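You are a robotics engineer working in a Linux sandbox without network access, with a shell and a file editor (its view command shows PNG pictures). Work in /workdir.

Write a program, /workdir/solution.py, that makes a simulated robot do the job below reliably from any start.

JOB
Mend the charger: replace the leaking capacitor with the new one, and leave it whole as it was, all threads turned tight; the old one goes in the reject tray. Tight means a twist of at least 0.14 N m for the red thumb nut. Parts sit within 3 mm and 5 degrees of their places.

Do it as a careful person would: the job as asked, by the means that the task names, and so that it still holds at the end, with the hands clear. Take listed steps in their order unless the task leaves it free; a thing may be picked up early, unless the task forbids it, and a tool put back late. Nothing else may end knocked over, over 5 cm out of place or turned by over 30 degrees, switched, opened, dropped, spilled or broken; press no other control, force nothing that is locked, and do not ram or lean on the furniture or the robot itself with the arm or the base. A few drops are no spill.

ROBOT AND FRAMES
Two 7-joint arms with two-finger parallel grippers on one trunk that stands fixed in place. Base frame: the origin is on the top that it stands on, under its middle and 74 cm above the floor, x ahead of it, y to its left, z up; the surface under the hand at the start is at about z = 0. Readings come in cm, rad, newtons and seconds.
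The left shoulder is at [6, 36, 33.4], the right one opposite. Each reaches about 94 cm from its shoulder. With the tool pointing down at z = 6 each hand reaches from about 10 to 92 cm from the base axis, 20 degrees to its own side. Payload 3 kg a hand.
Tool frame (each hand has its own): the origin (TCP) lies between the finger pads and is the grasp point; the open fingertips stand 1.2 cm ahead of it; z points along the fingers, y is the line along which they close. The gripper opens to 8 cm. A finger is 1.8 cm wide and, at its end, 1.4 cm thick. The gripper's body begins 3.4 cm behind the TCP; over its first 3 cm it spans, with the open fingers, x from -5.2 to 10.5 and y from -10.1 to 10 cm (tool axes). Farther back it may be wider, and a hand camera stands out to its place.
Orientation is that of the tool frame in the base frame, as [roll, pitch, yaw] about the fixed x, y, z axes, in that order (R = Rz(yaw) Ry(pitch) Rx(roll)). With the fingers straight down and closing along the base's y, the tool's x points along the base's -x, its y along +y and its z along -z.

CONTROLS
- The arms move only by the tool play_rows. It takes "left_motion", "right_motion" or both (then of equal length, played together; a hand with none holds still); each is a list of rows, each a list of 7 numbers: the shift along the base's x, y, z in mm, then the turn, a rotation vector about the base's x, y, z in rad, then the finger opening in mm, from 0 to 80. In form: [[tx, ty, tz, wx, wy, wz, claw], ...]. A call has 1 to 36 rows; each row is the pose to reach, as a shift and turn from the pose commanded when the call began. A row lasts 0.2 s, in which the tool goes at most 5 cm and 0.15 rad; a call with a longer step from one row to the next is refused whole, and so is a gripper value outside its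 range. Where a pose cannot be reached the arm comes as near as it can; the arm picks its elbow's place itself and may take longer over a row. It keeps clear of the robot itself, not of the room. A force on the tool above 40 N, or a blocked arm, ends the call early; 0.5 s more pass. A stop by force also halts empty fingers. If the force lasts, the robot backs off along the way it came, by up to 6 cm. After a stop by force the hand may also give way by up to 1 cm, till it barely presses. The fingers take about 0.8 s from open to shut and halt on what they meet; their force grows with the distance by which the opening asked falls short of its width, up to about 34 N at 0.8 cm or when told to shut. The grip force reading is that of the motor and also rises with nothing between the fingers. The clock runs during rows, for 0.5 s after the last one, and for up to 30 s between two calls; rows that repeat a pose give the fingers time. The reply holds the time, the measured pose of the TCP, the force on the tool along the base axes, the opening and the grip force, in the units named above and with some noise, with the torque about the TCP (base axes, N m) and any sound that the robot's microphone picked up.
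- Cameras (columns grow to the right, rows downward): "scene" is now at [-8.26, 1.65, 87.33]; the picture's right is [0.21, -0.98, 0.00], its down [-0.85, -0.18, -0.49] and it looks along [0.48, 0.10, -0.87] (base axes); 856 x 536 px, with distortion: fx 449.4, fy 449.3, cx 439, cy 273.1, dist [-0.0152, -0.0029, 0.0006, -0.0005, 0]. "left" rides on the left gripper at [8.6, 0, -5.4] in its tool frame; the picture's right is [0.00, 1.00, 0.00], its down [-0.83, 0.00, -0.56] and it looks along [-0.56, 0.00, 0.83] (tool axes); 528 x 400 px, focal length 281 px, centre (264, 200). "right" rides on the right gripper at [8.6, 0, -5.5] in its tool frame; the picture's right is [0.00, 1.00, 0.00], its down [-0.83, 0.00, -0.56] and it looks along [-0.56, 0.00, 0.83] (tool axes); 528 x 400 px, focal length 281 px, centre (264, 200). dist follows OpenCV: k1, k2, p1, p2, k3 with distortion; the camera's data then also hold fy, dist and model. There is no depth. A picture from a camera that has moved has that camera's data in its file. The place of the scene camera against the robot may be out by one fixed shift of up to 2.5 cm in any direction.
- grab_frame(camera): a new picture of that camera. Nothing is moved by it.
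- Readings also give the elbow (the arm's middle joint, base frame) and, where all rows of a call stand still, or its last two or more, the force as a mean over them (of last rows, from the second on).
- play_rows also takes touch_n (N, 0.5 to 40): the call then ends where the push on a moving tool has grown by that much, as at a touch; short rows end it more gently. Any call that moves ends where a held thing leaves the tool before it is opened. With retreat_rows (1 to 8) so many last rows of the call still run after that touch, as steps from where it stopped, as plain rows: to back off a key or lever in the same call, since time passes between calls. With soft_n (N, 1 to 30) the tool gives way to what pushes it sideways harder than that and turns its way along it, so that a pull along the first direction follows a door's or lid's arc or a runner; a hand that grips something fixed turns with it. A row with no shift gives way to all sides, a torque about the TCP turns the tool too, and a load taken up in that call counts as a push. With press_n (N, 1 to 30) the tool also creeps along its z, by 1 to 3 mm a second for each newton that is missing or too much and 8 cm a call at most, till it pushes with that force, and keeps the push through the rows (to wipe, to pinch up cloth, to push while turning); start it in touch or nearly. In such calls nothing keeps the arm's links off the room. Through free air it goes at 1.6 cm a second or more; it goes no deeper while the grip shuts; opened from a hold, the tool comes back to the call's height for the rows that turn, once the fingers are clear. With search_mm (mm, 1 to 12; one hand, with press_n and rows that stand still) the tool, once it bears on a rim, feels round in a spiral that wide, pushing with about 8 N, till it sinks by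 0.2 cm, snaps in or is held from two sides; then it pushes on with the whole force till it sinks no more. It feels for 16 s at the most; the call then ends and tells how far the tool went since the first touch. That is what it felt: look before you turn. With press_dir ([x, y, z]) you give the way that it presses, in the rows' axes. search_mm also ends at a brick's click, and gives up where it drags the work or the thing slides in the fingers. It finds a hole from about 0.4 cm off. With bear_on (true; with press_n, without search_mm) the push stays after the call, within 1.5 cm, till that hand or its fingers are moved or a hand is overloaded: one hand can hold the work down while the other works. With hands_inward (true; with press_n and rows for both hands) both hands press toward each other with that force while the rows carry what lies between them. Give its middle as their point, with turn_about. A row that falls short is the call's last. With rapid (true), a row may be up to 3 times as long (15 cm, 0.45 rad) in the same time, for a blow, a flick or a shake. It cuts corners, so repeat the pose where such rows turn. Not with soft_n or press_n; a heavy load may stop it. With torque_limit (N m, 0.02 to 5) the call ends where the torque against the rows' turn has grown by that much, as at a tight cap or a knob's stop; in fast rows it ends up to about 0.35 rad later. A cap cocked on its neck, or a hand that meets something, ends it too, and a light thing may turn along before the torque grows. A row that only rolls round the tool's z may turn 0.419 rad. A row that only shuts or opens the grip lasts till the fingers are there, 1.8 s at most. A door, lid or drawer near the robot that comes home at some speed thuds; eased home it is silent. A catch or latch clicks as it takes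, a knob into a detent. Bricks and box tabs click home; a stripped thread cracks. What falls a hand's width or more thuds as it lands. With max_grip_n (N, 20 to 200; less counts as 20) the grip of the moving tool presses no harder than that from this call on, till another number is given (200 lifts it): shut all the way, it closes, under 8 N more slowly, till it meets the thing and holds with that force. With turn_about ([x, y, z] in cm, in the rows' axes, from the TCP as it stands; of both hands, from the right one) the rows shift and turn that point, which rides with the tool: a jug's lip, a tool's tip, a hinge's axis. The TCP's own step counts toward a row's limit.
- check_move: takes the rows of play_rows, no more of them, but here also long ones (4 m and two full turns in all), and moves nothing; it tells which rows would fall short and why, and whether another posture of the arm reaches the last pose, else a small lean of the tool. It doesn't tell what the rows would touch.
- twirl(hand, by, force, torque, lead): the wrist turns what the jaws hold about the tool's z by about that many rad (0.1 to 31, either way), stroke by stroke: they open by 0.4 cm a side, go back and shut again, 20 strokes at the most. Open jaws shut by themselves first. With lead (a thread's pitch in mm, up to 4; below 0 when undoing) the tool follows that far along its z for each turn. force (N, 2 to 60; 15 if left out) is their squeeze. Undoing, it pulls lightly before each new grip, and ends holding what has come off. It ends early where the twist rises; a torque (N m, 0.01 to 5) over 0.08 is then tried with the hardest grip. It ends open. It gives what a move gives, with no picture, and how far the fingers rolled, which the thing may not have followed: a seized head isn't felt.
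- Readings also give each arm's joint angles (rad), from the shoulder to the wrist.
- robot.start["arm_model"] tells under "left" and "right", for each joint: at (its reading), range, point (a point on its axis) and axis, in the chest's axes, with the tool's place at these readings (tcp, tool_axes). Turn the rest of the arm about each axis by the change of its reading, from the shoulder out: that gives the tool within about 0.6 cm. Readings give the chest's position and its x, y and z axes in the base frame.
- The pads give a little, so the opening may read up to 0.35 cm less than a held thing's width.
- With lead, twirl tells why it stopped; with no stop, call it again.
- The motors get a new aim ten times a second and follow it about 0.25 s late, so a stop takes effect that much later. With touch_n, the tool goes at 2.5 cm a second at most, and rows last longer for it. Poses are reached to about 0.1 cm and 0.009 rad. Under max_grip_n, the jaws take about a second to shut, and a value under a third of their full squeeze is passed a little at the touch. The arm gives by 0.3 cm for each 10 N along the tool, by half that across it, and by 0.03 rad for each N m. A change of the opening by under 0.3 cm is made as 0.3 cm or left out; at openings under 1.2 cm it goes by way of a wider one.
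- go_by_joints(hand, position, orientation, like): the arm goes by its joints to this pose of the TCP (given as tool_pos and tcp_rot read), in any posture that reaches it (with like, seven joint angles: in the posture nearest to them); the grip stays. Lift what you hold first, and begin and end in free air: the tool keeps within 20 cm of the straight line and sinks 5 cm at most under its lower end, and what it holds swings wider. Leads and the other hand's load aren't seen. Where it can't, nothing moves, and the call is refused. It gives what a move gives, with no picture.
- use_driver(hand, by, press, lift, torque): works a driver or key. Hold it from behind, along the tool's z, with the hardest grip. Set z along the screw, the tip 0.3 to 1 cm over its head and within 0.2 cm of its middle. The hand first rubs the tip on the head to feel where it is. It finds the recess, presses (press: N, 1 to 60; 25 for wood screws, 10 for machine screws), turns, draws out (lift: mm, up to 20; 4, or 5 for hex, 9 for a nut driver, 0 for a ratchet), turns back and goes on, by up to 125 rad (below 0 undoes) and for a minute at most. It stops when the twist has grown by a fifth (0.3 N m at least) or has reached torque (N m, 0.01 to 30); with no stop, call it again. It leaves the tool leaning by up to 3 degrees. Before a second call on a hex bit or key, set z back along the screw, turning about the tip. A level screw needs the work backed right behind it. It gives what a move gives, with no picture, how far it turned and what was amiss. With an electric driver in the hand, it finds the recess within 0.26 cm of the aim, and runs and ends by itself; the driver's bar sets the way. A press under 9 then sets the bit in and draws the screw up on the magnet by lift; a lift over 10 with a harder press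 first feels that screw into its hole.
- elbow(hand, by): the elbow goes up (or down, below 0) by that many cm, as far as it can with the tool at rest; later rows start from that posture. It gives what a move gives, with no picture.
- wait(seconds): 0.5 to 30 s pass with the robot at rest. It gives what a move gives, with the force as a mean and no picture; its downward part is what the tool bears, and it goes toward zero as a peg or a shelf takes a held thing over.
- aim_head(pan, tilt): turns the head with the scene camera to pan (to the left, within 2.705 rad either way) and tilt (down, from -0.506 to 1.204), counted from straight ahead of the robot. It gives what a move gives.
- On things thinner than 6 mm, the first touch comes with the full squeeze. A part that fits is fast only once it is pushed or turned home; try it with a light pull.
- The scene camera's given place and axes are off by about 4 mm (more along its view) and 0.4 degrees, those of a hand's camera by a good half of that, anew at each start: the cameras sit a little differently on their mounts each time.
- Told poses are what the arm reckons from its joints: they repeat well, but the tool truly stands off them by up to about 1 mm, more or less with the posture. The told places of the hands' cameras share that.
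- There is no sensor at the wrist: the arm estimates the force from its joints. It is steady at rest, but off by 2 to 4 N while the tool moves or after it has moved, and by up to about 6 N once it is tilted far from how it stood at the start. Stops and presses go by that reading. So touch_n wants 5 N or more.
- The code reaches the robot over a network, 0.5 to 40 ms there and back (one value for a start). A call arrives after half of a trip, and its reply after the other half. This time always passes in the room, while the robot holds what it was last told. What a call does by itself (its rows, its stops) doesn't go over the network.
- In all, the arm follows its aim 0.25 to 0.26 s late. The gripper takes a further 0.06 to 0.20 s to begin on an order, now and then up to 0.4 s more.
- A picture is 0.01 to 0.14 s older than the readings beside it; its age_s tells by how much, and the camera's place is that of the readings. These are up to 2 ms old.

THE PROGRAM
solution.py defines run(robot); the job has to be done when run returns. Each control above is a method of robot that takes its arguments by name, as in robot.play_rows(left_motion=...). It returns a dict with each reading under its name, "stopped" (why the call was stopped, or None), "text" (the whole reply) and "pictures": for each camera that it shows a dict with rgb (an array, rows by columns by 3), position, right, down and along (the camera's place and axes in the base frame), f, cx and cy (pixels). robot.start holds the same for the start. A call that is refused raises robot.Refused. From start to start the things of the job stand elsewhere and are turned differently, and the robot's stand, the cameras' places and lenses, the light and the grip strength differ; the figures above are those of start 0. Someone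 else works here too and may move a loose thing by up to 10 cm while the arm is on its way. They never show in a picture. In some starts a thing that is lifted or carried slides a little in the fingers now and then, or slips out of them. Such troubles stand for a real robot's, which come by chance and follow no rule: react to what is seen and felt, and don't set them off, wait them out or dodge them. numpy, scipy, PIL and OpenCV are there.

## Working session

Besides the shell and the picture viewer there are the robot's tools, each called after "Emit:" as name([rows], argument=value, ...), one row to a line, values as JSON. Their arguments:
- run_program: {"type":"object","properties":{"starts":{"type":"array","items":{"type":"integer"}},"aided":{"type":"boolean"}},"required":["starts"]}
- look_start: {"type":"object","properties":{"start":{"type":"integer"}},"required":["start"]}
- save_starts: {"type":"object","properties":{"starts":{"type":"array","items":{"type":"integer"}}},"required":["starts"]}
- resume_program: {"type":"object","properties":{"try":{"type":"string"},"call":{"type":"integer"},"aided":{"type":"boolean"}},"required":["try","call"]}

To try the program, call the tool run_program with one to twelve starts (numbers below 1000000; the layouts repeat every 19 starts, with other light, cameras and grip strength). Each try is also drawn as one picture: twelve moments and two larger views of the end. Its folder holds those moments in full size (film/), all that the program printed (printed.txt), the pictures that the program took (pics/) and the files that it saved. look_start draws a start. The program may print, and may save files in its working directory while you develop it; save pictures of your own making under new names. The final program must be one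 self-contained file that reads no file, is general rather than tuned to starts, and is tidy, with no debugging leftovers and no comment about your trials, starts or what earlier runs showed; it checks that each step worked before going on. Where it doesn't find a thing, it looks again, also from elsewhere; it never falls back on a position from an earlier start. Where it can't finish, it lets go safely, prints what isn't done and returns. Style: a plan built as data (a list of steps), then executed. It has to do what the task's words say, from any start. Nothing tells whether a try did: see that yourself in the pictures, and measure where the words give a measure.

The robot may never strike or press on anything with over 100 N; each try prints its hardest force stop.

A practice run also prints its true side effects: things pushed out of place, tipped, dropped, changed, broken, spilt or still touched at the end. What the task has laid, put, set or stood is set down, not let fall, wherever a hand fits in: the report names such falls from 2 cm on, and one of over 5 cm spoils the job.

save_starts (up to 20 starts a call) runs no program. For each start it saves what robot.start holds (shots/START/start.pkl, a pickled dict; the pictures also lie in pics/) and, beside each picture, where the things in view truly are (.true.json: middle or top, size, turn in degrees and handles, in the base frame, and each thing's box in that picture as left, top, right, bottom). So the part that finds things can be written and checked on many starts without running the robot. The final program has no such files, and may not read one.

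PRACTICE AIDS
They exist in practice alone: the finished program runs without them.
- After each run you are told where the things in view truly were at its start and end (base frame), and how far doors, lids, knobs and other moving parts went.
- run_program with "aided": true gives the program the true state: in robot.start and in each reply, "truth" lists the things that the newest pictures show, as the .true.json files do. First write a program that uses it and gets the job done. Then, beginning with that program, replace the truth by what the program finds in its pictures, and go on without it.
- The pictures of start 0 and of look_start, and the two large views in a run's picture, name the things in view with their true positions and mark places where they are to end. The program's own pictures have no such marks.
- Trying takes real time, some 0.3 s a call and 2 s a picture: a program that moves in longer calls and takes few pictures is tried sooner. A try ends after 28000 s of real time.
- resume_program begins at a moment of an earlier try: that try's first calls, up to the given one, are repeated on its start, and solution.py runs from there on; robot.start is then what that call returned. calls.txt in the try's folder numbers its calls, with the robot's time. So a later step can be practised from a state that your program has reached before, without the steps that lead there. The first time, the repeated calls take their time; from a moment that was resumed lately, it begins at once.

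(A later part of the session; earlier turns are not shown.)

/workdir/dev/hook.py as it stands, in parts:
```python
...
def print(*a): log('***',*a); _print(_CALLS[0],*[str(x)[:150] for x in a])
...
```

```bash
cd /workdir && cat src/f_work.py src/g_plan.py
```

```text
# ---------------------------------------------------------------- the work

def camera_at(x, y, z, yaw, tilt=0.0):
    """The tool pose that brings the camera to a place, looking ahead along the yaw."""
    return level(x, y, z, yaw) @ turn(y=tilt) @ FLIP @ shift(-8.6, 0, 5.45)


AHEAD = deg(90)     # the right hand's handiest yaw
LOOKOUTS = [camera_at(x, y, z, deg(yaw), deg(tilt)) for x, y, z, yaw, tilt in (
    (26, -6, 40, 90, 25), (30, 17, 35, 90, 5), (38, 12, 35, 180, 10),
    (36, -10, 35, 180, 10), (34, 26, 33, 150, 10), (16, 12, 36, 30, 15), (40, 0, 38, 90, 20))]
SIDES = (0, 60, -60, 30, -30, 90, -90, 120, -120)
CALIBRATION = ((225, 8, 23.5), (180, 7, 26), (135, 9, 23.5), (45, 7, 26), (5, 8, 23.5), (90, 11, 23.5))
HAND_OVER = level(38, 0, 28, -AHEAD) @ turn(y=deg(-45)) @ FLIP
TURN_OVER = level(36, 0, 35, -AHEAD) @ turn(y=deg(-67.5)) @ FLIP
MOUNTED = (0.3, 0.3, 0.3, 0.005, 0.005, 0.005)
MEASURED = (0.08, 0.08, 0.05, 0, 0, 0.005)
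AS_GRIPPED = (0.04, 0.2, 1.0, 0.01, 0.01, 0.01)
PASSED_OVER = (0.3, 0.2, 1.0, 0.01, 0.01, 0.01)
SWAYING = (0.5, 0.2, 1.0, 0.01, 0.15, 0.01)
IN_HAND = {NUT: (NUT.patches, AS_GRIPPED), SLEEVE: (SLEEVE_IN_SHADE, AS_GRIPPED), NEW_CAPACITOR: (BARREL, PASSED_OVER)}
SKEW = deg(35)      # the hand's turn from the line of the studs that clears them at the socket
TOUCH = 7.0         # N
LEAD = 0.8          # mm a turn
THREAD = 0.5        # how far a nut rises till it leaves its thread
SNUG = 0.2          # N m at which the running down of a nut ends
TIGHT = 0.2         # N m that a nut has to bear: 0.14, and a margin for the wrist's coarse reading
ENTRY = {NEW_CAPACITOR: SOCKET_TOP + 0.7, BOARD: STUD_TOP, SLEEVE: STUD_TOP, GUARD: STUD_TOP - 1.45, NUT: STUD_TOP}


class Mender:
    """The steps of the job."""

    def __init__(self, robot):
        station = Station(robot)
        self.left = Arm(station, "left", RESTING, berth=24, front=deg(-15), way_out=[0, deg(65), deg(130)], stretch=14)
        self.right = Arm(station, "right", TRAVEL, berth=17, front=deg(35), way_out=[deg(20), deg(-35)], stretch=0)
        self.bench = Bench()

    # ------------------------------------------------------------ looking

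    def call_on(self, arm):
        """Get one arm ready for work, with the other at rest."""
        (self.left if arm is self.right else self.right).retire()
        arm.wake()

    def can_reach(self, arm, pose):
        self.call_on(arm)
        return arm.can_reach(pose)

    def look(self, arm):
        """A view beyond what the hand holds."""
        return arm.look().ignoring(arm.load.solids if arm.load else [])

    def look_from(self, arm, pose):
        self.call_on(arm)
        arm.fly(pose)
        view = self.look(arm)
        self.bench.note(view)
        return view

    def views_of(self, spot, back, *arms):
        """Views of a spot from several sides, steep ones first, taken as they are asked for."""
        tall = grown(self.bench.relief(), -12)
        for arm, slant, angle in itertools.product(arms or (self.right, self.left), (0, 15, 30), SIDES):
            yaw = deg(angle) + (AHEAD if arm is self.right else 0.0)
            pose = level(*spot[:2], 0, yaw) @ turn(y=-deg(slant)) @ camera_at(-back, 0, TRAVEL + 5.5, 0)
            pose = at_height(pose, TRAVEL)
            if not awkwardness(arm, pose, arm.gap, tall) and self.can_reach(arm, pose):
                yield self.look_from(arm, pose)

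    def lookouts(self, thing):
        """Views for a search, first of the place where a thing was lost and then of the whole bench."""
        if thing.last_seen is not None:
            yield from itertools.islice(self.views_of(place_of(thing.last_seen), 8.0), 3)
        yield from (self.look_from(self.right, pose) for pose in LOOKOUTS if self.can_reach(self.right, pose))

    def search(self, thing):
        """Look for a thing whose place is not known, going close to whatever may be it; return the last view."""
        examined = []
        for lookout in self.lookouts(thing):
            for sighting in self.bench.sightings(thing, [lookout]):
                spot = middle_of(thing.kind, sighting.pose)
                if sighting.support > 0.4 and all(math.dist(spot[:2], other[:2]) > 3 for other in examined):
                    examined.append(spot)
                    view = self.examine(thing, spot, lookout)
                    if view:
                        return view
        raise Astray(f"the {thing.name} is nowhere to be seen")

    def examine(self, thing, spot, lookout):
        """Measure from two sides how a thing lies at a spot; return the last view if it is truly there."""
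        earlier = []
        for view in itertools.chain(itertools.islice(self.views_of(spot, 5.0 + radius_of(thing.kind)), 3), [lookout]):
            for other in earlier:
                fits = self.bench.sightings(thing, [other, view], near=spot) if other.arm is view.arm else []
                if fits and fits[0].support > 0.55:
                    thing.is_found_at(fits[0].pose)
                    return view
            earlier.append(view)
        return None

    def find(self, thing):
        """Measure from close by where a thing lies, searching for it if it has gone; return the last view."""
        if thing.offset is not None:
            for view in itertools.islice(self.views_of(thing.middle, 3.0 + radius_of(thing.kind)), 2):
                if self.bench.follow(thing, view):
                    return view
            thing.lose()
        return self.search(thing)

    def confirm(self, thing, view):
        """The pose in which a view shows a thing that should not have moved since it was found."""
        fits = self.bench.fits(thing, [thing.pose], [view], ON_BENCH, reaches=(20, 10, 5, 2))
        if not fits or fits[0].support < 0.3 or np.greater(apart(thing.pose, fits[0].pose), (1.0, 0.35)).any():
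            raise Trouble(f"the {thing.name} is not where it was")
        return fits[0].pose

    def gauge(self, part):
        """Measure how a part sits in the right hand, where it may have slid; return the view beyond it."""
        view, (patches, usual) = self.right.look(), IN_HAND.get(part.kind, (part.kind.patches, SWAYING))
        plain, swayed = (
            max((fit(patches, raised(part.pose, -slid), [view], slack, self.right.pose, reaches=(14, 8, 4, 2))
                 for slid in (0, 0.7, 1.4, -0.5)), key=lambda found: found.support) for slack in (usual, SWAYING))
        found = swayed if swayed.support > plain.support + 0.2 else plain
        if found.support < 0.4:
            raise Trouble(f"the {part.name} was not seen in the fingers")
        part.rides_on(self.right, found.pose)
        return view.ignoring(part.solids)

    def gauge_blades(self, part):
        """Measure with the left camera how the blades of a held capacitor stand."""
        view = self.left.look()
        poses = [part.pose @ turn(z=deg(roll)) for roll in range(0, 180, 15)]
        ends = [fit(BLADE_END, pose, [view], (0.3, 0.3, 0.3, 0.02, 0.02, 2.0)) for pose in poses]
        tips = [fit(BLADE_TIPS, end.pose, [view], (0.1, 0.1, 0.1, 0, 0, 2.0), reaches=(4, 3, 3, 2)) for end in ends]
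        found = max(tips, key=lambda found: found.support)
        if found.support < 0.55:
            raise Trouble(f"the blades of the {part.name} were not seen")
        part.rides_on(part.carrier, found.pose)

    # ------------------------------------------------------------ picking and placing

    def hover(self, arm, tool, part):
        """Fly to a place over a tool pose from which the hand can feel its way down."""
        depth = dips(self.bench.relief(without=part), carry(tool, hand_points(arm.opening))).max()
        arm.fly(raised(tool, np.clip(TRAVEL - tool[2, 3], 4.0, 4.0 + depth)))

    def close_on(self, arm, part, tool, width):
        """Bring the open fingers round a part and shut them on it."""
        if arm.move(tool @ shift(z=-0.3), stride=0.6, touch=TOUCH + 2):
            raise Trouble(f"the fingers met something on their way to the {part.name}")
        arm.settle(tool)
        if not -0.3 < arm.grip(width - SQUEEZE) - width < 0.8:
            arm.grip(width + PLAY)
            raise Trouble(f"the fingers missed the {part.name}")

    def take(self, arm, part):
        """Note that a part is in the fingers, which square it and centre it between them."""
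        hold = inverse(arm.pose) @ part.pose
        closing = hold[1, :3]
        face = unit(closing * [1, 1, 0] if part.kind.is_round and abs(closing[2]) < 0.7 else closing.round())
        hold = turn(*np.cross(hold[:3, :3] @ face, [0, 1, 0])) @ hold
        part.carrier, part.offset, arm.load = arm, shift(y=-middle_of(part.kind, hold)[1]) @ hold, part

    def release(self, part, carrier):
        """Let go of a part, which then rides on the carrier, and draw the hand back."""
        arm = part.carrier
        part.rides_on(carrier, part.pose)
        arm.load = None
        arm.grip(arm.opening + SQUEEZE + PLAY)
        arm.move(arm.pose @ shift(z=-3.0), stride=1.5)

    def choose_grasp(self, part, detour):
        """The handiest grasp of a loose part; detour is the cost of one that only serves to move it."""
        kind, relief = part.kind, self.bench.relief(without=part)
        own = piled_up(np.zeros_like(relief), part.solids)
        grasps = [Grasp(arm, tool, width, FIT if fits and arm is self.right else MOVE)
                  for tool, width, fits in all_grasps(kind, part.pose) for arm in (self.right, self.left)]
        if is_passed_over(kind, part.pose):
            grasps += [Grasp(self.left, proper_grasp(kind, pose), pinches_of(kind, pose)[0].width, PASS)
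                       for pose in (part.pose, part.pose @ turn(z=math.pi))]

        def cost(arm, tool, width, use):
            total = 3 * (awkwardness(arm, tool, width, relief) + dips(own, carry(tool, HAND_BODY)).sum())
            total += part.misgiving(tool)
            if use is MOVE:
                tilt = 0.0 if is_lying(kind.rests[0]) else least_tilt(inverse(tool) @ part.pose)
                total += detour + 15 * tilt + 2 * tilt_of(tool @ FLIP) + math.dist(tool[:2, 3], part.middle[:2])
            return total

        ranking = sorted(((cost(*grasp), grasp) for grasp in grasps),
                         key=lambda pair: (pair[0] // 5, pair[1].arm is self.left, pair[0]))
        for price, grasp in ranking[:80]:
            if price < 150 and self.can_reach(grasp.arm, grasp.tool):
                return grasp
        raise Astray(f"neither hand can get at the {part.name}")

    def pick_up(self, part, detour=10):
        """Lift a loose part, after a last look that it is still there; tell what the grasp is good for."""
        self.bench.follow_round(part, self.find(part))
        if self.bench.is_on_its_seat(part):
            part.carrier, part.offset = self.bench.charger, part.seat
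            raise Trouble(f"the {part.name} has dropped onto its stud")
        arm, tool, width, use = self.choose_grasp(part, detour)
        part.missed.append(tool)
        arm.grip(width + PLAY)
        self.hover(arm, tool, part)
        pose = self.confirm(part, arm.look())
        tool, part.offset = pose @ inverse(part.pose) @ tool, pose
        self.close_on(arm, part, tool, width)
        part.missed.clear()
        self.take(arm, part)
        self.lift(part)
        return use

    def lift(self, part):
        """Raise a held part straight up, feeling its way as long as it may be on the studs.

        A nut is unscrewed as it rises, or the mouth of its thread would hold it back.
        """
        arm, charger = part.carrier, self.bench.charger
        rise = STUD_TOP + 0.5 - part.pose[2, 3]
        if part.kind in (OLD_CAPACITOR, NEW_CAPACITOR):
            arm.move(raised(arm.pose, 1.5), stride=0.4)
        elif 0 < rise < 6 and math.dist(part.middle[:2], charger.pose[:2, 3]) < 8:
            room = np.clip(arm.roll_at(arm.pose) + ROLL, 0, 0.9)
            twist, stride = (-room, 0.1) if part.kind is NUT else (0.0, 0.4)
            if arm.move(raised(arm.pose, rise) @ turn(z=twist), stride=stride, touch=2 * TOUCH):
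                self.release(part, charger)
                part.offset = part.seat
                raise Trouble(f"the {part.name} is stuck")
        arm.move(at_height(arm.pose, TRAVEL))

    def lower(self, part, target, onto=None):
        """Bring a held part down on what lies under the target pose; it may have slid in the fingers."""
        arm = part.carrier
        goal = target @ inverse(part.offset)
        self.hover(arm, goal, part)
        if onto:
            self.confirm(onto, self.look(arm))
        if arm.move(raised(goal, 2.0), stride=0.6, touch=TOUCH + 2):
            raise Trouble(f"something lies where the {part.name} was to go")
        if not arm.move(raised(goal, -1.3), stride=0.15, touch=TOUCH):
            raise Trouble(f"the {part.name} met nothing to stand on")

    def free_places(self, part, rest):
        """Level frames from which a part that rests so can be fetched, each with its cost, the cheapest first.

        For want of room on the mat, the board goes on the guard.
        """
        kind, charger, guard = part.kind, self.bench.charger, self.bench.parts["guard"]
        for_hand, for_part = self.bench.room_for(part)
        arm, yaw = (self.left, 0.0) if is_passed_over(kind, rest) else (self.right, AHEAD)
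        tool, area = proper_grasp(kind, rest), footprint(kind, rest)
        hand = carry(tool, hand_points(kind.width + PLAY))
        near = place_of(charger.pose @ shift(-12, 8) if part.parking is None else part.parking)
        free = (for_part == 0) & (GRID[..., 0] > 11) & (GRID[..., 0] < charger.pose[0, 3] + 11)
        spots = np.pad(GRID[::2, ::2][free[::2, ::2]], ((0, 0), (0, 1)))
        cramped = sum(np.maximum(room - np.linalg.norm(spots[:, :2] - centre, axis=1), 0)
                      for centre, room in (((0, 0), 19), (arm.shoulder[:2], NEAREST + 4)))
        places = []
        for angle in np.radians(range(-90, 91, 15)):
            costs = 0.3 * abs(angle) + 0.15 * cramped + 0.03 * np.linalg.norm(spots - near, axis=1) + sum(
                crowding(relief, spots[:, None] + carry(turn(z=yaw + angle), points))
                for relief, points in ((for_hand, hand), (for_part, area)))
            places += [(cost, level(*spot, yaw + angle)) for cost, spot in zip(costs, spots) if cost < 60]
        if kind is BOARD and guard.is_loose and max(tilt_of(rest), tilt_of(guard.pose)) < deg(3):
            on_guard = raised(guard.pose, length_of(GUARD))
            places.append((1.5 + crowding(for_hand, carry(on_guard, hand)), on_guard))
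        return cheapest_first(sorted(places, key=lambda pair: pair[0]), lambda place: 1.5 * arm.strain(place @ tool))

    def choose_place(self, part, pose, rest):
        """The best place where a held part can be let go in this pose."""
        arm, relief, tool = part.carrier, grown(self.bench.relief(), -1), pose @ inverse(part.offset)
< truncated lines 278-318 >
...nd, top first."""
        left, right = self.left, self.right
        left.fly(HAND_OVER if part.kind.is_round else TURN_OVER)
        if part.kind is NEW_CAPACITOR:
            self.gauge_blades(part)
        along = -part.pose[:3, 2]
        across = unit(np.cross(along, left.pose[:3, 2]))
        facing = part.pose @ shift(z=length_of(part.kind) - 0.35)
        facing[:3, :3] = np.array([np.cross(across, along), across, along]).T
        skew = yaw_of(FLIP @ inverse(facing) @ part.pose)
        rolls = np.radians(range(-35, 36, 5) if part.kind is NEW_CAPACITOR else [0])
        misfits = np.abs(np.abs(wrap(skew + rolls, math.pi)) - SKEW) + np.abs(rolls) / 2
        grasp = facing @ turn(z=rolls[misfits.argmin()])
        right.grip(part.kind.width + PLAY)
        right.move(grasp @ shift(z=-10), grasp @ shift(z=-3))
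        self.close_on(right, part, grasp, part.kind.width)
        self.take(right, part)
        left.load = None
        left.grip(left.gap + PLAY)
        left.move(left.pose @ shift(1.0, 0, -1.5), stride=1.0)
        if part.kind is NEW_CAPACITOR:
            self.gauge_blades(part)
        self.part_hands()
        self.call_on(right)

    def part_hands(self):
        """Draw the empty hand away if the two have met."""
        if apart(self.left.pose, self.right.pose)[0] < 8:
            arm, way = (self.left, shift(4.0, 0, -4.0)) if self.right.load else (self.right, shift(z=-10.0))
            arm.move(arm.pose @ way, stride=1.5)

    def recover(self):
        """Bring the hands into free air after a trouble, and note a part that has left the fingers."""
        for arm in (self.right, self.left):
            if arm.has_lost_load():
                arm.load.lose()
                arm.load = None
            if arm.load is None and arm.opening < arm.gap - 0.3:
                arm.grip(min(arm.gap + PLAY, 8.0))
            if arm.pose[2, 3] < TRAVEL - 1 and arm.load:
                self.lift(arm.load)
            elif arm.pose[2, 3] < TRAVEL - 1:
                back = arm.pose @ shift(z=-3.0)
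                arm.move(back, at_height(back, max(TRAVEL, back[2, 3])), stride=1.0)
        self.part_hands()

    def give_up(self):
        """Put down whatever is in the hands, and take them away."""
        self.recover()
        for arm in (self.right, self.left):
            if arm.load:
                self.set_down(arm.load)
        self.stand_back()

    # ------------------------------------------------------------ steps

    def survey(self):
        """Find the charger, the tray and the new capacitor, and see where the mat is bare."""
        views = [self.look_from(self.right, lookout) for lookout in LOOKOUTS[:4]]
        for thing in (self.bench.charger, self.bench.tray, self.bench.parts["new capacitor"]):
            fits = (found for view in views for found in self.bench.sightings(thing, [view]))
            thing.offset = next((found.pose for found in fits if found.support > 0.5), None)
            if thing.offset is None:
                self.search(thing)

    def calibrate_right(self):
        """Learn how the right camera sits on its mount, by viewing the charger from all round."""
        charger = self.bench.charger
        if charger.offset is None:
            self.search(charger)
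        x, y, _ = place_of(charger.pose)
        poses = [level(x, y, 0, deg(yaw)) @ camera_at(-back, 0, z, 0) for yaw, back, z in CALIBRATION]
        views = [self.look_from(self.right, pose) for pose in poses if not self.right.strain(pose)]
        patches = shape_of(charger, self.bench.riders(charger))
        found = fit(patches, charger.pose, views, ON_BENCH, mount_slack=MOUNTED, reaches=(20, 10, 5, 3, 2))
        if found.support < 0.7:
            charger.offset = None
            raise Trouble("the views of the charger do not agree")
        charger.offset, self.right.mount = found.pose, found.mount

    def calibrate_left(self):
        """Learn the same of the left camera, by viewing the charger where the right one has found it."""
        charger = self.bench.charger
        self.find(charger)
        views = list(itertools.islice(self.views_of(charger.middle, 10.0, self.left), 3))
        patches = shape_of(charger, self.bench.riders(charger))
        found = views and fit(patches, charger.pose, views, MEASURED, mount_slack=MOUNTED, reaches=(20, 10, 5, 3, 2))
        if not found or found.support < 0.55:
            raise Trouble("the left camera does not see the charger")
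        self.left.mount = found.mount

    def share_out_the_mat(self):
        """Keep places free for the parts that will have to be put down; the board takes what is left."""
        self.call_on(self.right)
        for name in ("guard", "new capacitor", "first nut", "second nut", "first sleeve", "second sleeve"):
            part = self.bench.parts[name]
            rest = part.kind.rests[0]
            poses = (place @ rest for cost, place in self.free_places(part, rest) if cost < 15)
            part.parking = next((pose for pose in itertools.islice(poses, 30)
                                 if is_lying(pose) or self.right.can_reach(proper_grasp(part.kind, pose))), None)

    def unscrew(self, part, grasp):
        """Turn a nut till it comes off its thread or will turn no more, and keep hold of it."""
        arm = self.right
        for _ in range(6):
            reply = arm.twirl(-31, lead=-LEAD)
            if reply["stopped"]:
                part.offset = raised(part.seat, THREAD)
                if "still held" not in reply["text"]:
                    arm.grip(part.kind.width + PLAY)
                    self.close_on(arm, part, raised(grasp, THREAD), part.kind.width)
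                return
            arm.settle(at_height(grasp, min(arm.pose[2, 3], grasp[2, 3] + THREAD)))
        raise Trouble(f"the {part.name} does not come off")

    def detach(self, part):
        """Take a part off the charger."""
        arm, charger = self.right, self.bench.charger
        self.find(charger)
        grasp = part.pose @ level(0, 0, part.kind.grip, -SKEW if part.kind is OLD_CAPACITOR else 0.0) @ FLIP
        arm.grip(part.kind.width + PLAY)
        arm.fly(at_height(grasp, STUD_TOP + 3))
        self.check_charger(arm.look())
        self.close_on(arm, part, grasp, part.kind.width)
        if part.kind is NUT:
            self.unscrew(part, grasp)
        self.take(arm, part)
        self.lift(part)
        arm.fly(at_height(grasp, TRAVEL))

    def check_charger(self, view):
        charger = self.bench.charger
        if apart(charger.pose, self.confirm(charger, view))[0] > 0.5:
            raise Trouble("the charger has moved")

    def take_off(self, name):
        """Take a part off the charger and put it on the mat; a small one that has gone astray can wait."""
        part = self.bench.parts[name]
        try:
            self.get_hold_of(part)
        except Astray as trouble:
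            if part.carrier is not None or not part.kind.is_round:
                raise
            print(f"For now {trouble}.")
        else:
            self.set_down(part)

    def gather(self):
        """Fetch from the bare charger, or from wherever else, the parts that went astray."""
        for part in self.bench.parts.values():
            if part.kind in (NUT, SLEEVE) and not (part.is_loose and lowest(part.kind, part.pose) < 0.5):
                self.get_hold_of(part)
                self.set_down(part)

    def is_tray_filled(self):
        """Whether something shows in the tray."""
        view = self.find(self.bench.tray)
        mouth = view.cover([carry(self.bench.tray.pose, box(5.0, 4.0, (2.8, 2.8)))]) & ~view.hidden
        return (mouth & ~view.mask("red") & ~view.mask("orange")).sum() > 0.035 * mouth.sum()

    def place_in_tray(self, part):
        """The pose in which a held capacitor lies on the floor of the tray, or leans on it ready to lie down."""
        arm, tray, relief = part.carrier, self.bench.tray, self.bench.relief()
        yaws = sorted(np.arange(4) * math.pi / 2 + yaw_of(tray.pose), key=lambda yaw: abs(wrap(yaw - AHEAD)))
        poses = [grounded(part.kind, lean @ part.offset) for lean in LEANS]
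        poses = [shift(*-pose[:2, 3] - 1.5 * unit(pose[:2, 2])) @ pose for pose in poses if abs(pose[2, 2]) < 0.95]
        targets = [level(*tray.pose[:2, 3], 0.5, yaw) @ pose for yaw in yaws for pose in poses[:4]]
        for target in sorted(targets, key=lambda target: awkwardness(
                arm, target @ inverse(part.offset), arm.opening + SQUEEZE, relief)):
            if self.can_reach(arm, target @ inverse(part.offset)):
                return target
        raise Trouble("the hand does not get to the tray")

    def discard(self, name):
        """Pull the old capacitor and lay it in the tray."""
        part, tray = self.bench.parts[name], self.bench.tray
        if self.is_tray_filled() and part.carrier is None:
            return
        self.get_hold_of(part)
        self.lower(part, self.place_in_tray(part), onto=tray)
        self.release(part, None)
        part.lose()
        if not self.is_tray_filled():
            raise Trouble(f"the {name} is not in the tray")

    def line_up(self, part):
        """Bring a part just over its studs or its socket, and tell the tool pose that seats it."""
        arm, charger = self.right, self.bench.charger
        if part.carrier is not None:
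            self.get_hold_of(part)
            self.set_down(part)
        self.find(charger)
        self.fetch(part)
        spin = yaw_of(FLIP @ part.offset)
        part.offset = part.offset @ turn(z=(wrap(spin, part.kind.period) if part.kind.period else 0.0) - spin)
        seat = charger.pose @ part.seat
        arm.fly(at_height(seat, STUD_TOP + 2.0) @ inverse(part.offset))
        self.check_charger(self.gauge(part))
        over = at_height(seat, ENTRY[part.kind] + 0.4) @ inverse(part.offset)
        if arm.move(raised(over, 0.3), stride=0.6, touch=TOUCH + 2):
            raise Trouble(f"the {part.name} met something on its way down")
        arm.settle(over)
        return seat @ inverse(part.offset)

    def slide_home(self, part, goal):
        """Lower a part till it bears, and tell how far it then stands over its seat."""
        if not self.right.move(raised(goal, -1.0), stride=0.15, touch=TOUCH + 3):
            raise Trouble(f"the {part.name} met no seat")
        return part.pose[2, 3] - part.seat[2, 3]

    def thread_on(self, part, proud):
        """Slide a part down the studs till it stands no more than so much over its seat."""
        goal = self.line_up(part)
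        if self.slide_home(part, goal) > proud:
            self.right.stand(press_n=8, search_mm=3)
            if self.slide_home(part, at_height(self.right.pose, goal[2, 3])) > proud:
                raise Trouble(f"the {part.name} does not go down")

    def leave_fitted(self, part):
        self.release(part, self.bench.charger)
        part.offset, part.parking = part.seat, None

    def put_back(self, name):
        """Put a part onto the studs."""
        part = self.bench.parts[name]
        self.thread_on(part, proud=0.3)
        self.leave_fitted(part)

    def plug_in(self, name):
        """Push the new capacitor into the socket till it snaps in."""
        part, arm = self.bench.parts[name], self.right
        self.slide_home(part, self.line_up(part))
        if not any("snap" in arm.stand(press_n=force, search_mm=3)["text"] for force in (20, 28)):
            raise Trouble(f"the {name} does not snap into the socket")
        self.leave_fitted(part)

    def screw_on(self, name):
        """Put a nut on its stud, run it down and turn it tight."""
        part, arm, charger = self.bench.parts[name], self.right, self.bench.charger
        self.thread_on(part, proud=0.8)
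        seated = charger.pose @ part.seat @ shift(z=part.kind.grip) @ FLIP
        height = part.pose[2, 3] + part.kind.grip - 0.1
        part.carrier, part.offset, part.parking, arm.load = charger, part.seat, None, None
        arm.grip(part.kind.width + PLAY)
        rolled = 0.0
        for _ in range(7):
            arm.settle(at_height(seated, max(height, seated[2, 3])))
            reply = arm.twirl(31, lead=LEAD, torque=SNUG)
            rolled, height = rolled + abs(reply["fingers rolled"]), arm.pose[2, 3]
            if "twist" in reply["text"] and rolled > 25:
                arm.settle(seated)
                if arm.wring() >= TIGHT:
                    arm.move(raised(arm.pose, 3.0))
                    return
        raise Trouble(f"the {name} does not get tight")

    def stand_back(self):
        """Take both hands away."""
        for arm in (self.right, self.left):
            arm.retire()


# ---------------------------------------------------------------- the plan

Step = namedtuple("Step", "words action part", defaults=(None,))

PLAN = [
    Step("look over the bench", Mender.survey),
    Step("measure the right camera's mount", Mender.calibrate_right),
    Step("measure the left camera's mount", Mender.calibrate_left),
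    Step("choose where to put the parts down", Mender.share_out_the_mat),
    Step("undo the first thumb nut", Mender.take_off, "first nut"),
    Step("undo the second thumb nut", Mender.take_off, "second nut"),
    Step("lift off the guard", Mender.take_off, "guard"),
    Step("lift off the first sleeve", Mender.take_off, "first sleeve"),
    Step("lift off the second sleeve", Mender.take_off, "second sleeve"),
    Step("lift off the board", Mender.take_off, "board"),
    Step("put the leaking capacitor in the reject tray", Mender.discard, "old capacitor"),
    Step("gather what has gone astray", Mender.gather),
    Step("plug in the new capacitor", Mender.plug_in, "new capacitor"),
    Step("put the board back", Mender.put_back, "board"),
    Step("put the second sleeve back", Mender.put_back, "second sleeve"),
    Step("put the first sleeve back", Mender.put_back, "first sleeve"),
    Step("put the guard back", Mender.put_back, "guard"),
    Step("turn the second thumb nut tight", Mender.screw_on, "second nut"),
    Step("turn the first thumb nut tight", Mender.screw_on, "first nut"),
    Step("take the hands away", Mender.stand_back),
]
TRIES = 8


def carry_out(mender, step):
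    """Do one step, trying again after a trouble; tell whether it is done."""
    for attempt in range(TRIES):
        try:
            if attempt:
                mender.recover()
            step.action(mender, *([step.part] if step.part else []))
            return True
        except (Trouble, ValueError, cv2.error) as trouble:
            print(f"While trying to {step.words}: {trouble}.")
    return False


def run(robot):
    mender = Mender(robot)
    for number, step in enumerate(PLAN):
        if not carry_out(mender, step):
            print("Not done: " + "; ".join(left.words for left in PLAN[number:]) + ".")
            carry_out(mender, Step("let go", Mender.give_up))
            return
    print("The charger is mended.")
```

```bash
cd /workdir && sed -n 335,400p runs/052_start105/calls.txt | cut -c1-260; ls runs/052_start105
```

```text
335 744.0 s play_rows
336 745.2 s play_rows
337 746.3 s play_rows
338 746.4 s grab_frame
339 748.9 s play_rows
340 750.4 s elbow
341 750.4 s check_move
342 755.0 s play_rows
343 755.7 s go_by_joints
344 758.2 s go_by_joints
345 760.7 s go_by_joints
346 762.2 s play_rows
347 762.3 s check_move
348 764.8 s play_rows
349 764.9 s grab_frame
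350 769.9 s play_rows
351 770.9 s play_rows
352 771.8 s play_rows
353 773.5 s play_rows
354 780.0 s play_rows
355 787.2 s play_rows
356 788.7 s play_rows
357 790.1 s play_rows
358 790.9 s check_move
359 791.0 s check_move
360 795.2 s play_rows
361 796.7 s play_rows
362 797.9 s play_rows
363 798.8 s check_move
364 798.8 s check_move
365 801.0 s play_rows
366 803.8 s play_rows
367 805.3 s play_rows
368 806.9 s play_rows
369 807.7 s check_move
370 807.8 s check_move
371 809.9 s play_rows
372 811.0 s play_rows
373 812.5 s play_rows
374 813.6 s play_rows
375 814.6 s check_move
376 814.6 s check_move
377 817.0 s play_rows
378 818.6 s play_rows
379 822.1 s play_rows
380 823.3 s play_rows
381 824.6 s play_rows
382 824.7 s grab_frame
383 825.1 s check_move
384 825.1 s check_move
385 830.7 s play_rows
386 830.7 s grab_frame
387 831.1 s check_move
388 831.2 s check_move
389 833.5 s play_rows
390 833.5 s grab_frame
391 834.0 s check_move
392 834.0 s check_move
393 835.5 s play_rows
394 835.6 s grab_frame
395 836.5 s check_move
396 836.6 s check_move
397 838.1 s play_rows
398 838.1 s grab_frame
399 838.2 s check_move
400 838.2 s check_move
calls.txt
film
film.png
pics
printed.txt
solution.py
```

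```bash
cd /workdir && ls runs/052_start105/pics | tr '\n' ' ' | cut -c1-2500; echo; sed -n 275,322p src/f_work.py; cat dev/hook.py | head -80
```

```text
000_left.json 000_left.png 000_right.json 000_right.png 000_scene.json 000_scene.png 011_right.json 011_right.png 014_right.json 014_right.png 018_right.json 018_right.png 021_right.json 021_right.png 025_right.json 025_right.png 028_right.json 028_right.png 032_right.json 032_right.png 035_right.json 035_right.png 039_right.json 039_right.png 042_right.json 042_right.png 047_right.json 047_right.png 062_left.json 062_left.png 067_left.json 067_left.png 072_left.json 072_left.png 094_right.json 094_right.png 098_right.json 098_right.png 125_right.json 125_right.png 129_right.json 129_right.png 134_right.json 134_right.png 159_right.json 159_right.png 163_right.json 163_right.png 167_right.json 167_right.png 195_right.json 195_right.png 202_right.json 202_right.png 207_right.json 207_right.png 223_right.json 223_right.png 228_right.json 228_right.png 232_right.json 232_right.png 248_right.json 248_right.png 252_right.json 252_right.png 256_right.json 256_right.png 268_right.json 268_right.png 273_right.json 273_right.png 280_right.json 280_right.png 284_right.json 284_right.png 288_right.json 288_right.png 300_right.json 300_right.png 308_right.json 308_right.png 313_right.json 313_right.png 317_right.json 317_right.png 322_right.json 322_right.png 336_right.json 336_right.png 340_right.json 340_right.png 354_left.json 354_left.png 363_left.json 363_left.png 372_left.json 372_left.png 383_right.json 383_right.png 417_right.json 417_right.png 422_right.json 422_right.png 426_right.json 426_right.png 430_right.json 430_right.png 434_right.json 434_right.png 438_right.json 438_right.png 442_right.json 442_right.png 446_right.json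 446_right.png 459_left.json 459_left.png 470_left.json 470_left.png 479_left.json 479_left.png 490_right.json 490_right.png 502_right.json 502_right.png 506_right.json 506_right.png 511_right.json 511_right.png 519_right.json 519_right.png 530_right.json 530_right.png 534_right.json 534_right.png 539_right.json 539_right.png 546_right.json 546_right.png 557_right.json 557_right.png 561_right.json 561_right.png 566_right.json 566_right.png 573_right.json 573_right.png 583_right.json 583_right.png 587_right.json 587_right.png 592_right.json 592_right.png 600_right.json 600_right.png 610_right.json 610_right.png 614_right.json 614_right.png 619_right.json 619_right.png 628_right.json 628_right.png 674_right.json 674_right.png 678_right.json 678_right.png 683_right.json 683_right.png 691_right.json 691_right.png 

    def choose_place(self, part, pose, rest):
        """The best place where a held part can be let go in this pose."""
        arm, relief, tool = part.carrier, grown(self.bench.relief(), -1), pose @ inverse(part.offset)

        def toll(place):
            goal = place @ tool
            return 2 * arm.strain(goal) + awkwardness(arm, goal, arm.opening + SQUEEZE, relief) + part.misgiving(goal)

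        for _, place in itertools.islice(cheapest_first(self.free_places(part, rest), toll), 60):
            if self.can_reach(arm, place @ tool):
                part.missed.append(place @ tool)
                return place
        raise Trouble(f"there is no room for the {part.name}")

    def set_down(self, part):
        """Put a held part on a free place, upright if it will stand, and see how it has come to rest."""
        arm, (pose, rest) = part.carrier, landing(part.kind, part.offset)
        place = self.choose_place(part, pose, rest)
        self.lower(part, place @ pose, onto=self.bench.parts["guard"] if place[2, 3] > 1 else None)
        self.release(part, None)
        part.offset, part.missed = place @ rest, []
        if not self.bench.follow(part, arm.look()):
            self.find(part)

    def get_hold_of(self, part):
        """Get a part into either hand, from wherever it is."""
        if part.carrier is self.bench.charger:
            self.detach(part)
        elif part.carrier is None:
            self.pick_up(part)

    def fetch(self, part):
        """Get a loose part into the right hand, held as it is needed for fitting."""
        for detour in (10, 40, 40, 40):
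            use = self.pick_up(part, detour)
            if use is PASS:
                self.pass_over(part)
            if use is FIT or (use is PASS and part.kind.is_round):
                return
            self.set_down(part)
        raise Trouble(f"the {part.name} cannot be taken the right way")

    def pass_over(self, part):
        """Give a part that the left hand holds crosswise or upside down to the right hand, top first."""
        left, right = self.left, self.right
        left.fly(HAND_OVER if part.kind.is_round else TURN_OVER)
        if part.kind is NEW_CAPACITOR:
            self.gauge_blades(part)

# ---- dev hook
import pickle as _pk, time as _time, sys as _sys, traceback as _tb, base64 as _b64
np.set_printoptions(precision=2, suppress=True, linewidth=170)
_N=[0]; _CALLS=[0]; _T={}
NAMES={'charger':'charger','reject tray':'reject tray','old capacitor':'leaking capacitor','new capacitor':'new capacitor','board':'regulator board','guard':'slotted guard','first sleeve':'spacer sleeve','second sleeve':'spacer sleeve','first nut':'red thumb nut','second nut':'red thumb nut'}
def extra(r):
    std=('t:','left_','right_','chest','head pan','left joints','right joints')
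    return ' | '.join(l for l in r['text'].split('\n') if l and not l.startswith(std))
_print=print
def log(*a):
    with open('log.txt','a') as f: _print('[%d %.0f]'%(_CALLS[0],_T.get('t',0)),*a,file=f)
def print(*a): log('***',*a); _print(_CALLS[0],*[str(x)[:150] for x in a])
_call=Station.call
def _dev_call(self,control,**k):
    r=_call(self,control,**k); _CALLS[0]+=1; _T['t']=self.readings['t']; _T['st']=self
    if control not in('grab_frame','check_move'): open('joints.txt','a').write('%d %s %s\n'%(_CALLS[0],control[:5],' '.join('%s %s'%(np.round(r[h+'_tool_pos']),np.round(r[h+'_joint angles'],1)) for h in('right','left'))))
    if control=='grab_frame': _T['truth']=r.get('truth')
    elif control!='check_move' and (r.get('stopped') or 'heard' in r['text'] or control=='twirl' or 'press_n' in k or 'out of reach' in r['text']):
        h=k.get('hand') or ('left' if 'left_motion' in k else 'right')
        log('  ',control,'z%.2f'%r[h+'_tool_pos'][2],'F',r[h+'_contact_force'],'gap',r[h+'_finger_gap'],extra(r).replace('the force on the tool changed by as much as was asked','TOUCH').split('; the commanded pose')[0][:300],'T%s'%r[h+'_torque'] if control=='twirl' else '')
    return r
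Station.call=_dev_call
_look=Arm.look
def _dev_look(self):
    v=_look(self); _N[0]+=1; f=_sys._getframe(1); pic=self.station.readings['pictures'][self.side]
    tag='/'.join(g.function for g in __import__('inspect').stack(0)[1:5])
    d=dict(pic={k:x for k,x in pic.items() if k!='rgb'},side=self.side,pose=self.pose,gap=self.gap,mount=self.mount.copy(),white=self.white,truth=_T.get('truth'),t=_T['t'],call=_CALLS[0],tag=tag,step=_T.get('step'),state=snap(_T['m']) if 'm' in _T else None,png=cv2.imencode('.png',pic['rgb'])[1])
    _pk.dump(d,open('v%03d.pkl'%_N[0],'wb'))
    return v
Arm.look=_dev_look
def err(part):
    if part.offset is None: return 'unknown'
    m=carry(part.pose,[0,-3.2,5.6]) if part.kind is CHARGER else part.middle
    ts=[t for t in _T.get('truth') or [] if t['name']==NAMES[part.name] and 'centre' in t]
    s='%s yaw%.1f tilt%.1f'%(m,math.degrees(yaw_of(part.pose)),math.degrees(math.acos(np.clip(part.pose[2,2],-1,1))))
    if ts:
        t=min(ts,key=lambda t:np.linalg.norm(m-t['centre'])); s+=' err%s true %s/%s'%(m-t['centre'],t['yaw'],t['tilt'])
    return s
def after(name,say):
    f=getattr(Mender,name)
    def g(self,*a,**k):
        r=f(self,*a,**k); log('  ',name,say(self,r,*a)); return r
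    setattr(Mender,name,g)
def holdof(p):
    h=FLIP@p.offset if abs(p.offset[2,2])>.5 else p.offset; return 'hold%s rot%s'%(place_of(p.offset),np.degrees(turn_of(h)).round(1))
after('find',lambda m,r,p:p.name+' '+err(p))
after('gauge',lambda m,r,p,*a:holdof(p)+' s%.2f '%_T['sup']+err(p))
after('examine',lambda m,r,p,spot,lo:'%s at %s %s '%(p.name,spot.round(),_T.get('sight'))+err(p))
_sight=Bench.sightings
def _ds(self,t,vs,near=None):
    t0=_time.process_time(); r=_sight(self,t,vs,near); _T['sight']=' '.join('s%.2f/m%.0f/t%.0f/z%.1f'%(f.support,f.merit,math.degrees(tilt_of(f.pose)),lowest(t.kind,f.pose)) for f in r[:3])+' n%d %.0fs'%(len(r),_time.process_time()-t0); return r
Bench.sightings=_ds
after('gauge_blades',lambda m,r,p:'%s hold%s spin%.1f '%(p.carrier.side,place_of(p.offset),math.degrees(yaw_of((FLIP if p.carrier is m.right else turn(y=deg(90)))@p.offset)))+err(p))
def tooltxt(t): return '%s yaw%.0f lean%.0f'%(place_of(t).round(1),math.degrees(yaw_of(t@FLIP)),math.degrees(math.asin(-(t@FLIP)[2,0])))
after('choose_grasp',lambda m,r,p,d:'%s %s w%.1f %s awk%.1f'%(r.arm.side,r.use,r.width,tooltxt(r.tool),awkwardness(r.arm,r.tool,r.width,m.bench.relief(without=p))))
after('choose_place',lambda m,r,p,pose,rest:'%s tilt%.0f rest%.0f'%(tooltxt(r@pose@inverse(p.offset)),math.degrees(tilt_of(pose)),math.degrees(tilt_of(rest))))
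after('place_in_tray',lambda m,r,p:tooltxt(r@inverse(p.offset)))
after('set_down',lambda m,r,p:'%s s%.2f '%(p.name,_T['sup'])+err(p))
after('take',lambda m,r,a,p:holdof(p)+' gap%.2f'%a.gap)
_wring=Arm.wring
def _dw(self):
    L=[]; mv=self.move
    def m2(*a,**k): mv(*a,**k); L.append('%.2f/%.2f'%(self.read('torque')[2],self.gap))
    self.move=m2
    try: r=_wring(self)
    finally: del self.move
    log('   wring %.2f'%r,' '.join(L[8:]),'idle %.2f'%np.mean([float(x.split('/')[0]) for x in L[:8]])); return r
Arm.wring=_dw
def things(m): return {'charger':m.bench.charger,'reject tray':m.bench.tray,**m.bench.parts}
_fit=fit
def fit(*a,**k):
    r=_fit(*a,**k); _T['sup']=r.support; return r
after('confirm',lambda m,r,p,v:'%s d%s dyaw%.1f s%.2f'%(p.name,place_of(r)-place_of(p.pose),math.degrees(yaw_of(r@inverse(p.pose))),_T['sup']))
after('slide_home',lambda m,r,p,g:'%s left %.2f F%s'%(p.name,r,m.right.read('contact_force')))
def snap(m,full=False):
    nm=lambda c:None if c is None else getattr(c,'side',None) or c.name
    return dict(things={k:(nm(p.carrier),p.offset) for k,p in things(m).items()},parking={k:p.parking for k,p in things(m).items()},last={k:p.last_seen for k,p in things(m).items()},heights=np.packbits(m.bench.clear) if full else None,arms={a.side:(a.mount,a.white,a.opening,nm(a.load)) for a in(m.left,m.right)})
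def set_heights(b,h): b.clear=np.unpackbits(h).reshape(b.clear.shape)>0 if h.ndim==1 else np.array([h<=z for z in LEVELS])
after('calibrate_left',lambda m,r:'s%.2f L%s R%s'%(_T['sup'],m.left.mount*[1,1,1,57,57,57],m.right.mount*[1,1,1,57,57,57]))
```

```bash
cd /workdir && python3 - <<'E'
from PIL import Image
import glob
d='runs/052_start105/pics/'
fs=[f for f in sorted(glob.glob(d+'*.png')) if 315<=int(f.split('/')[-1][:3])<=395]
print(fs)
ims=[Image.open(f).convert('RGB') for f in fs[:8]]
W=528;H=400
sheet=Image.new('RGB',(W*3,H*3))
for i,im in enumerate(ims): sheet.paste(im.resize((W,H)),((i%3)*W,(i//3)*H))
sheet.save('/tmp/s105.png')
E
```

```text
['runs/052_start105/pics/317_right.png', 'runs/052_start105/pics/322_right.png', 'runs/052_start105/pics/336_right.png', 'runs/052_start105/pics/340_right.png', 'runs/052_start105/pics/354_left.png', 'runs/052_start105/pics/363_left.png', 'runs/052_start105/pics/372_left.png', 'runs/052_start105/pics/383_right.png']
```

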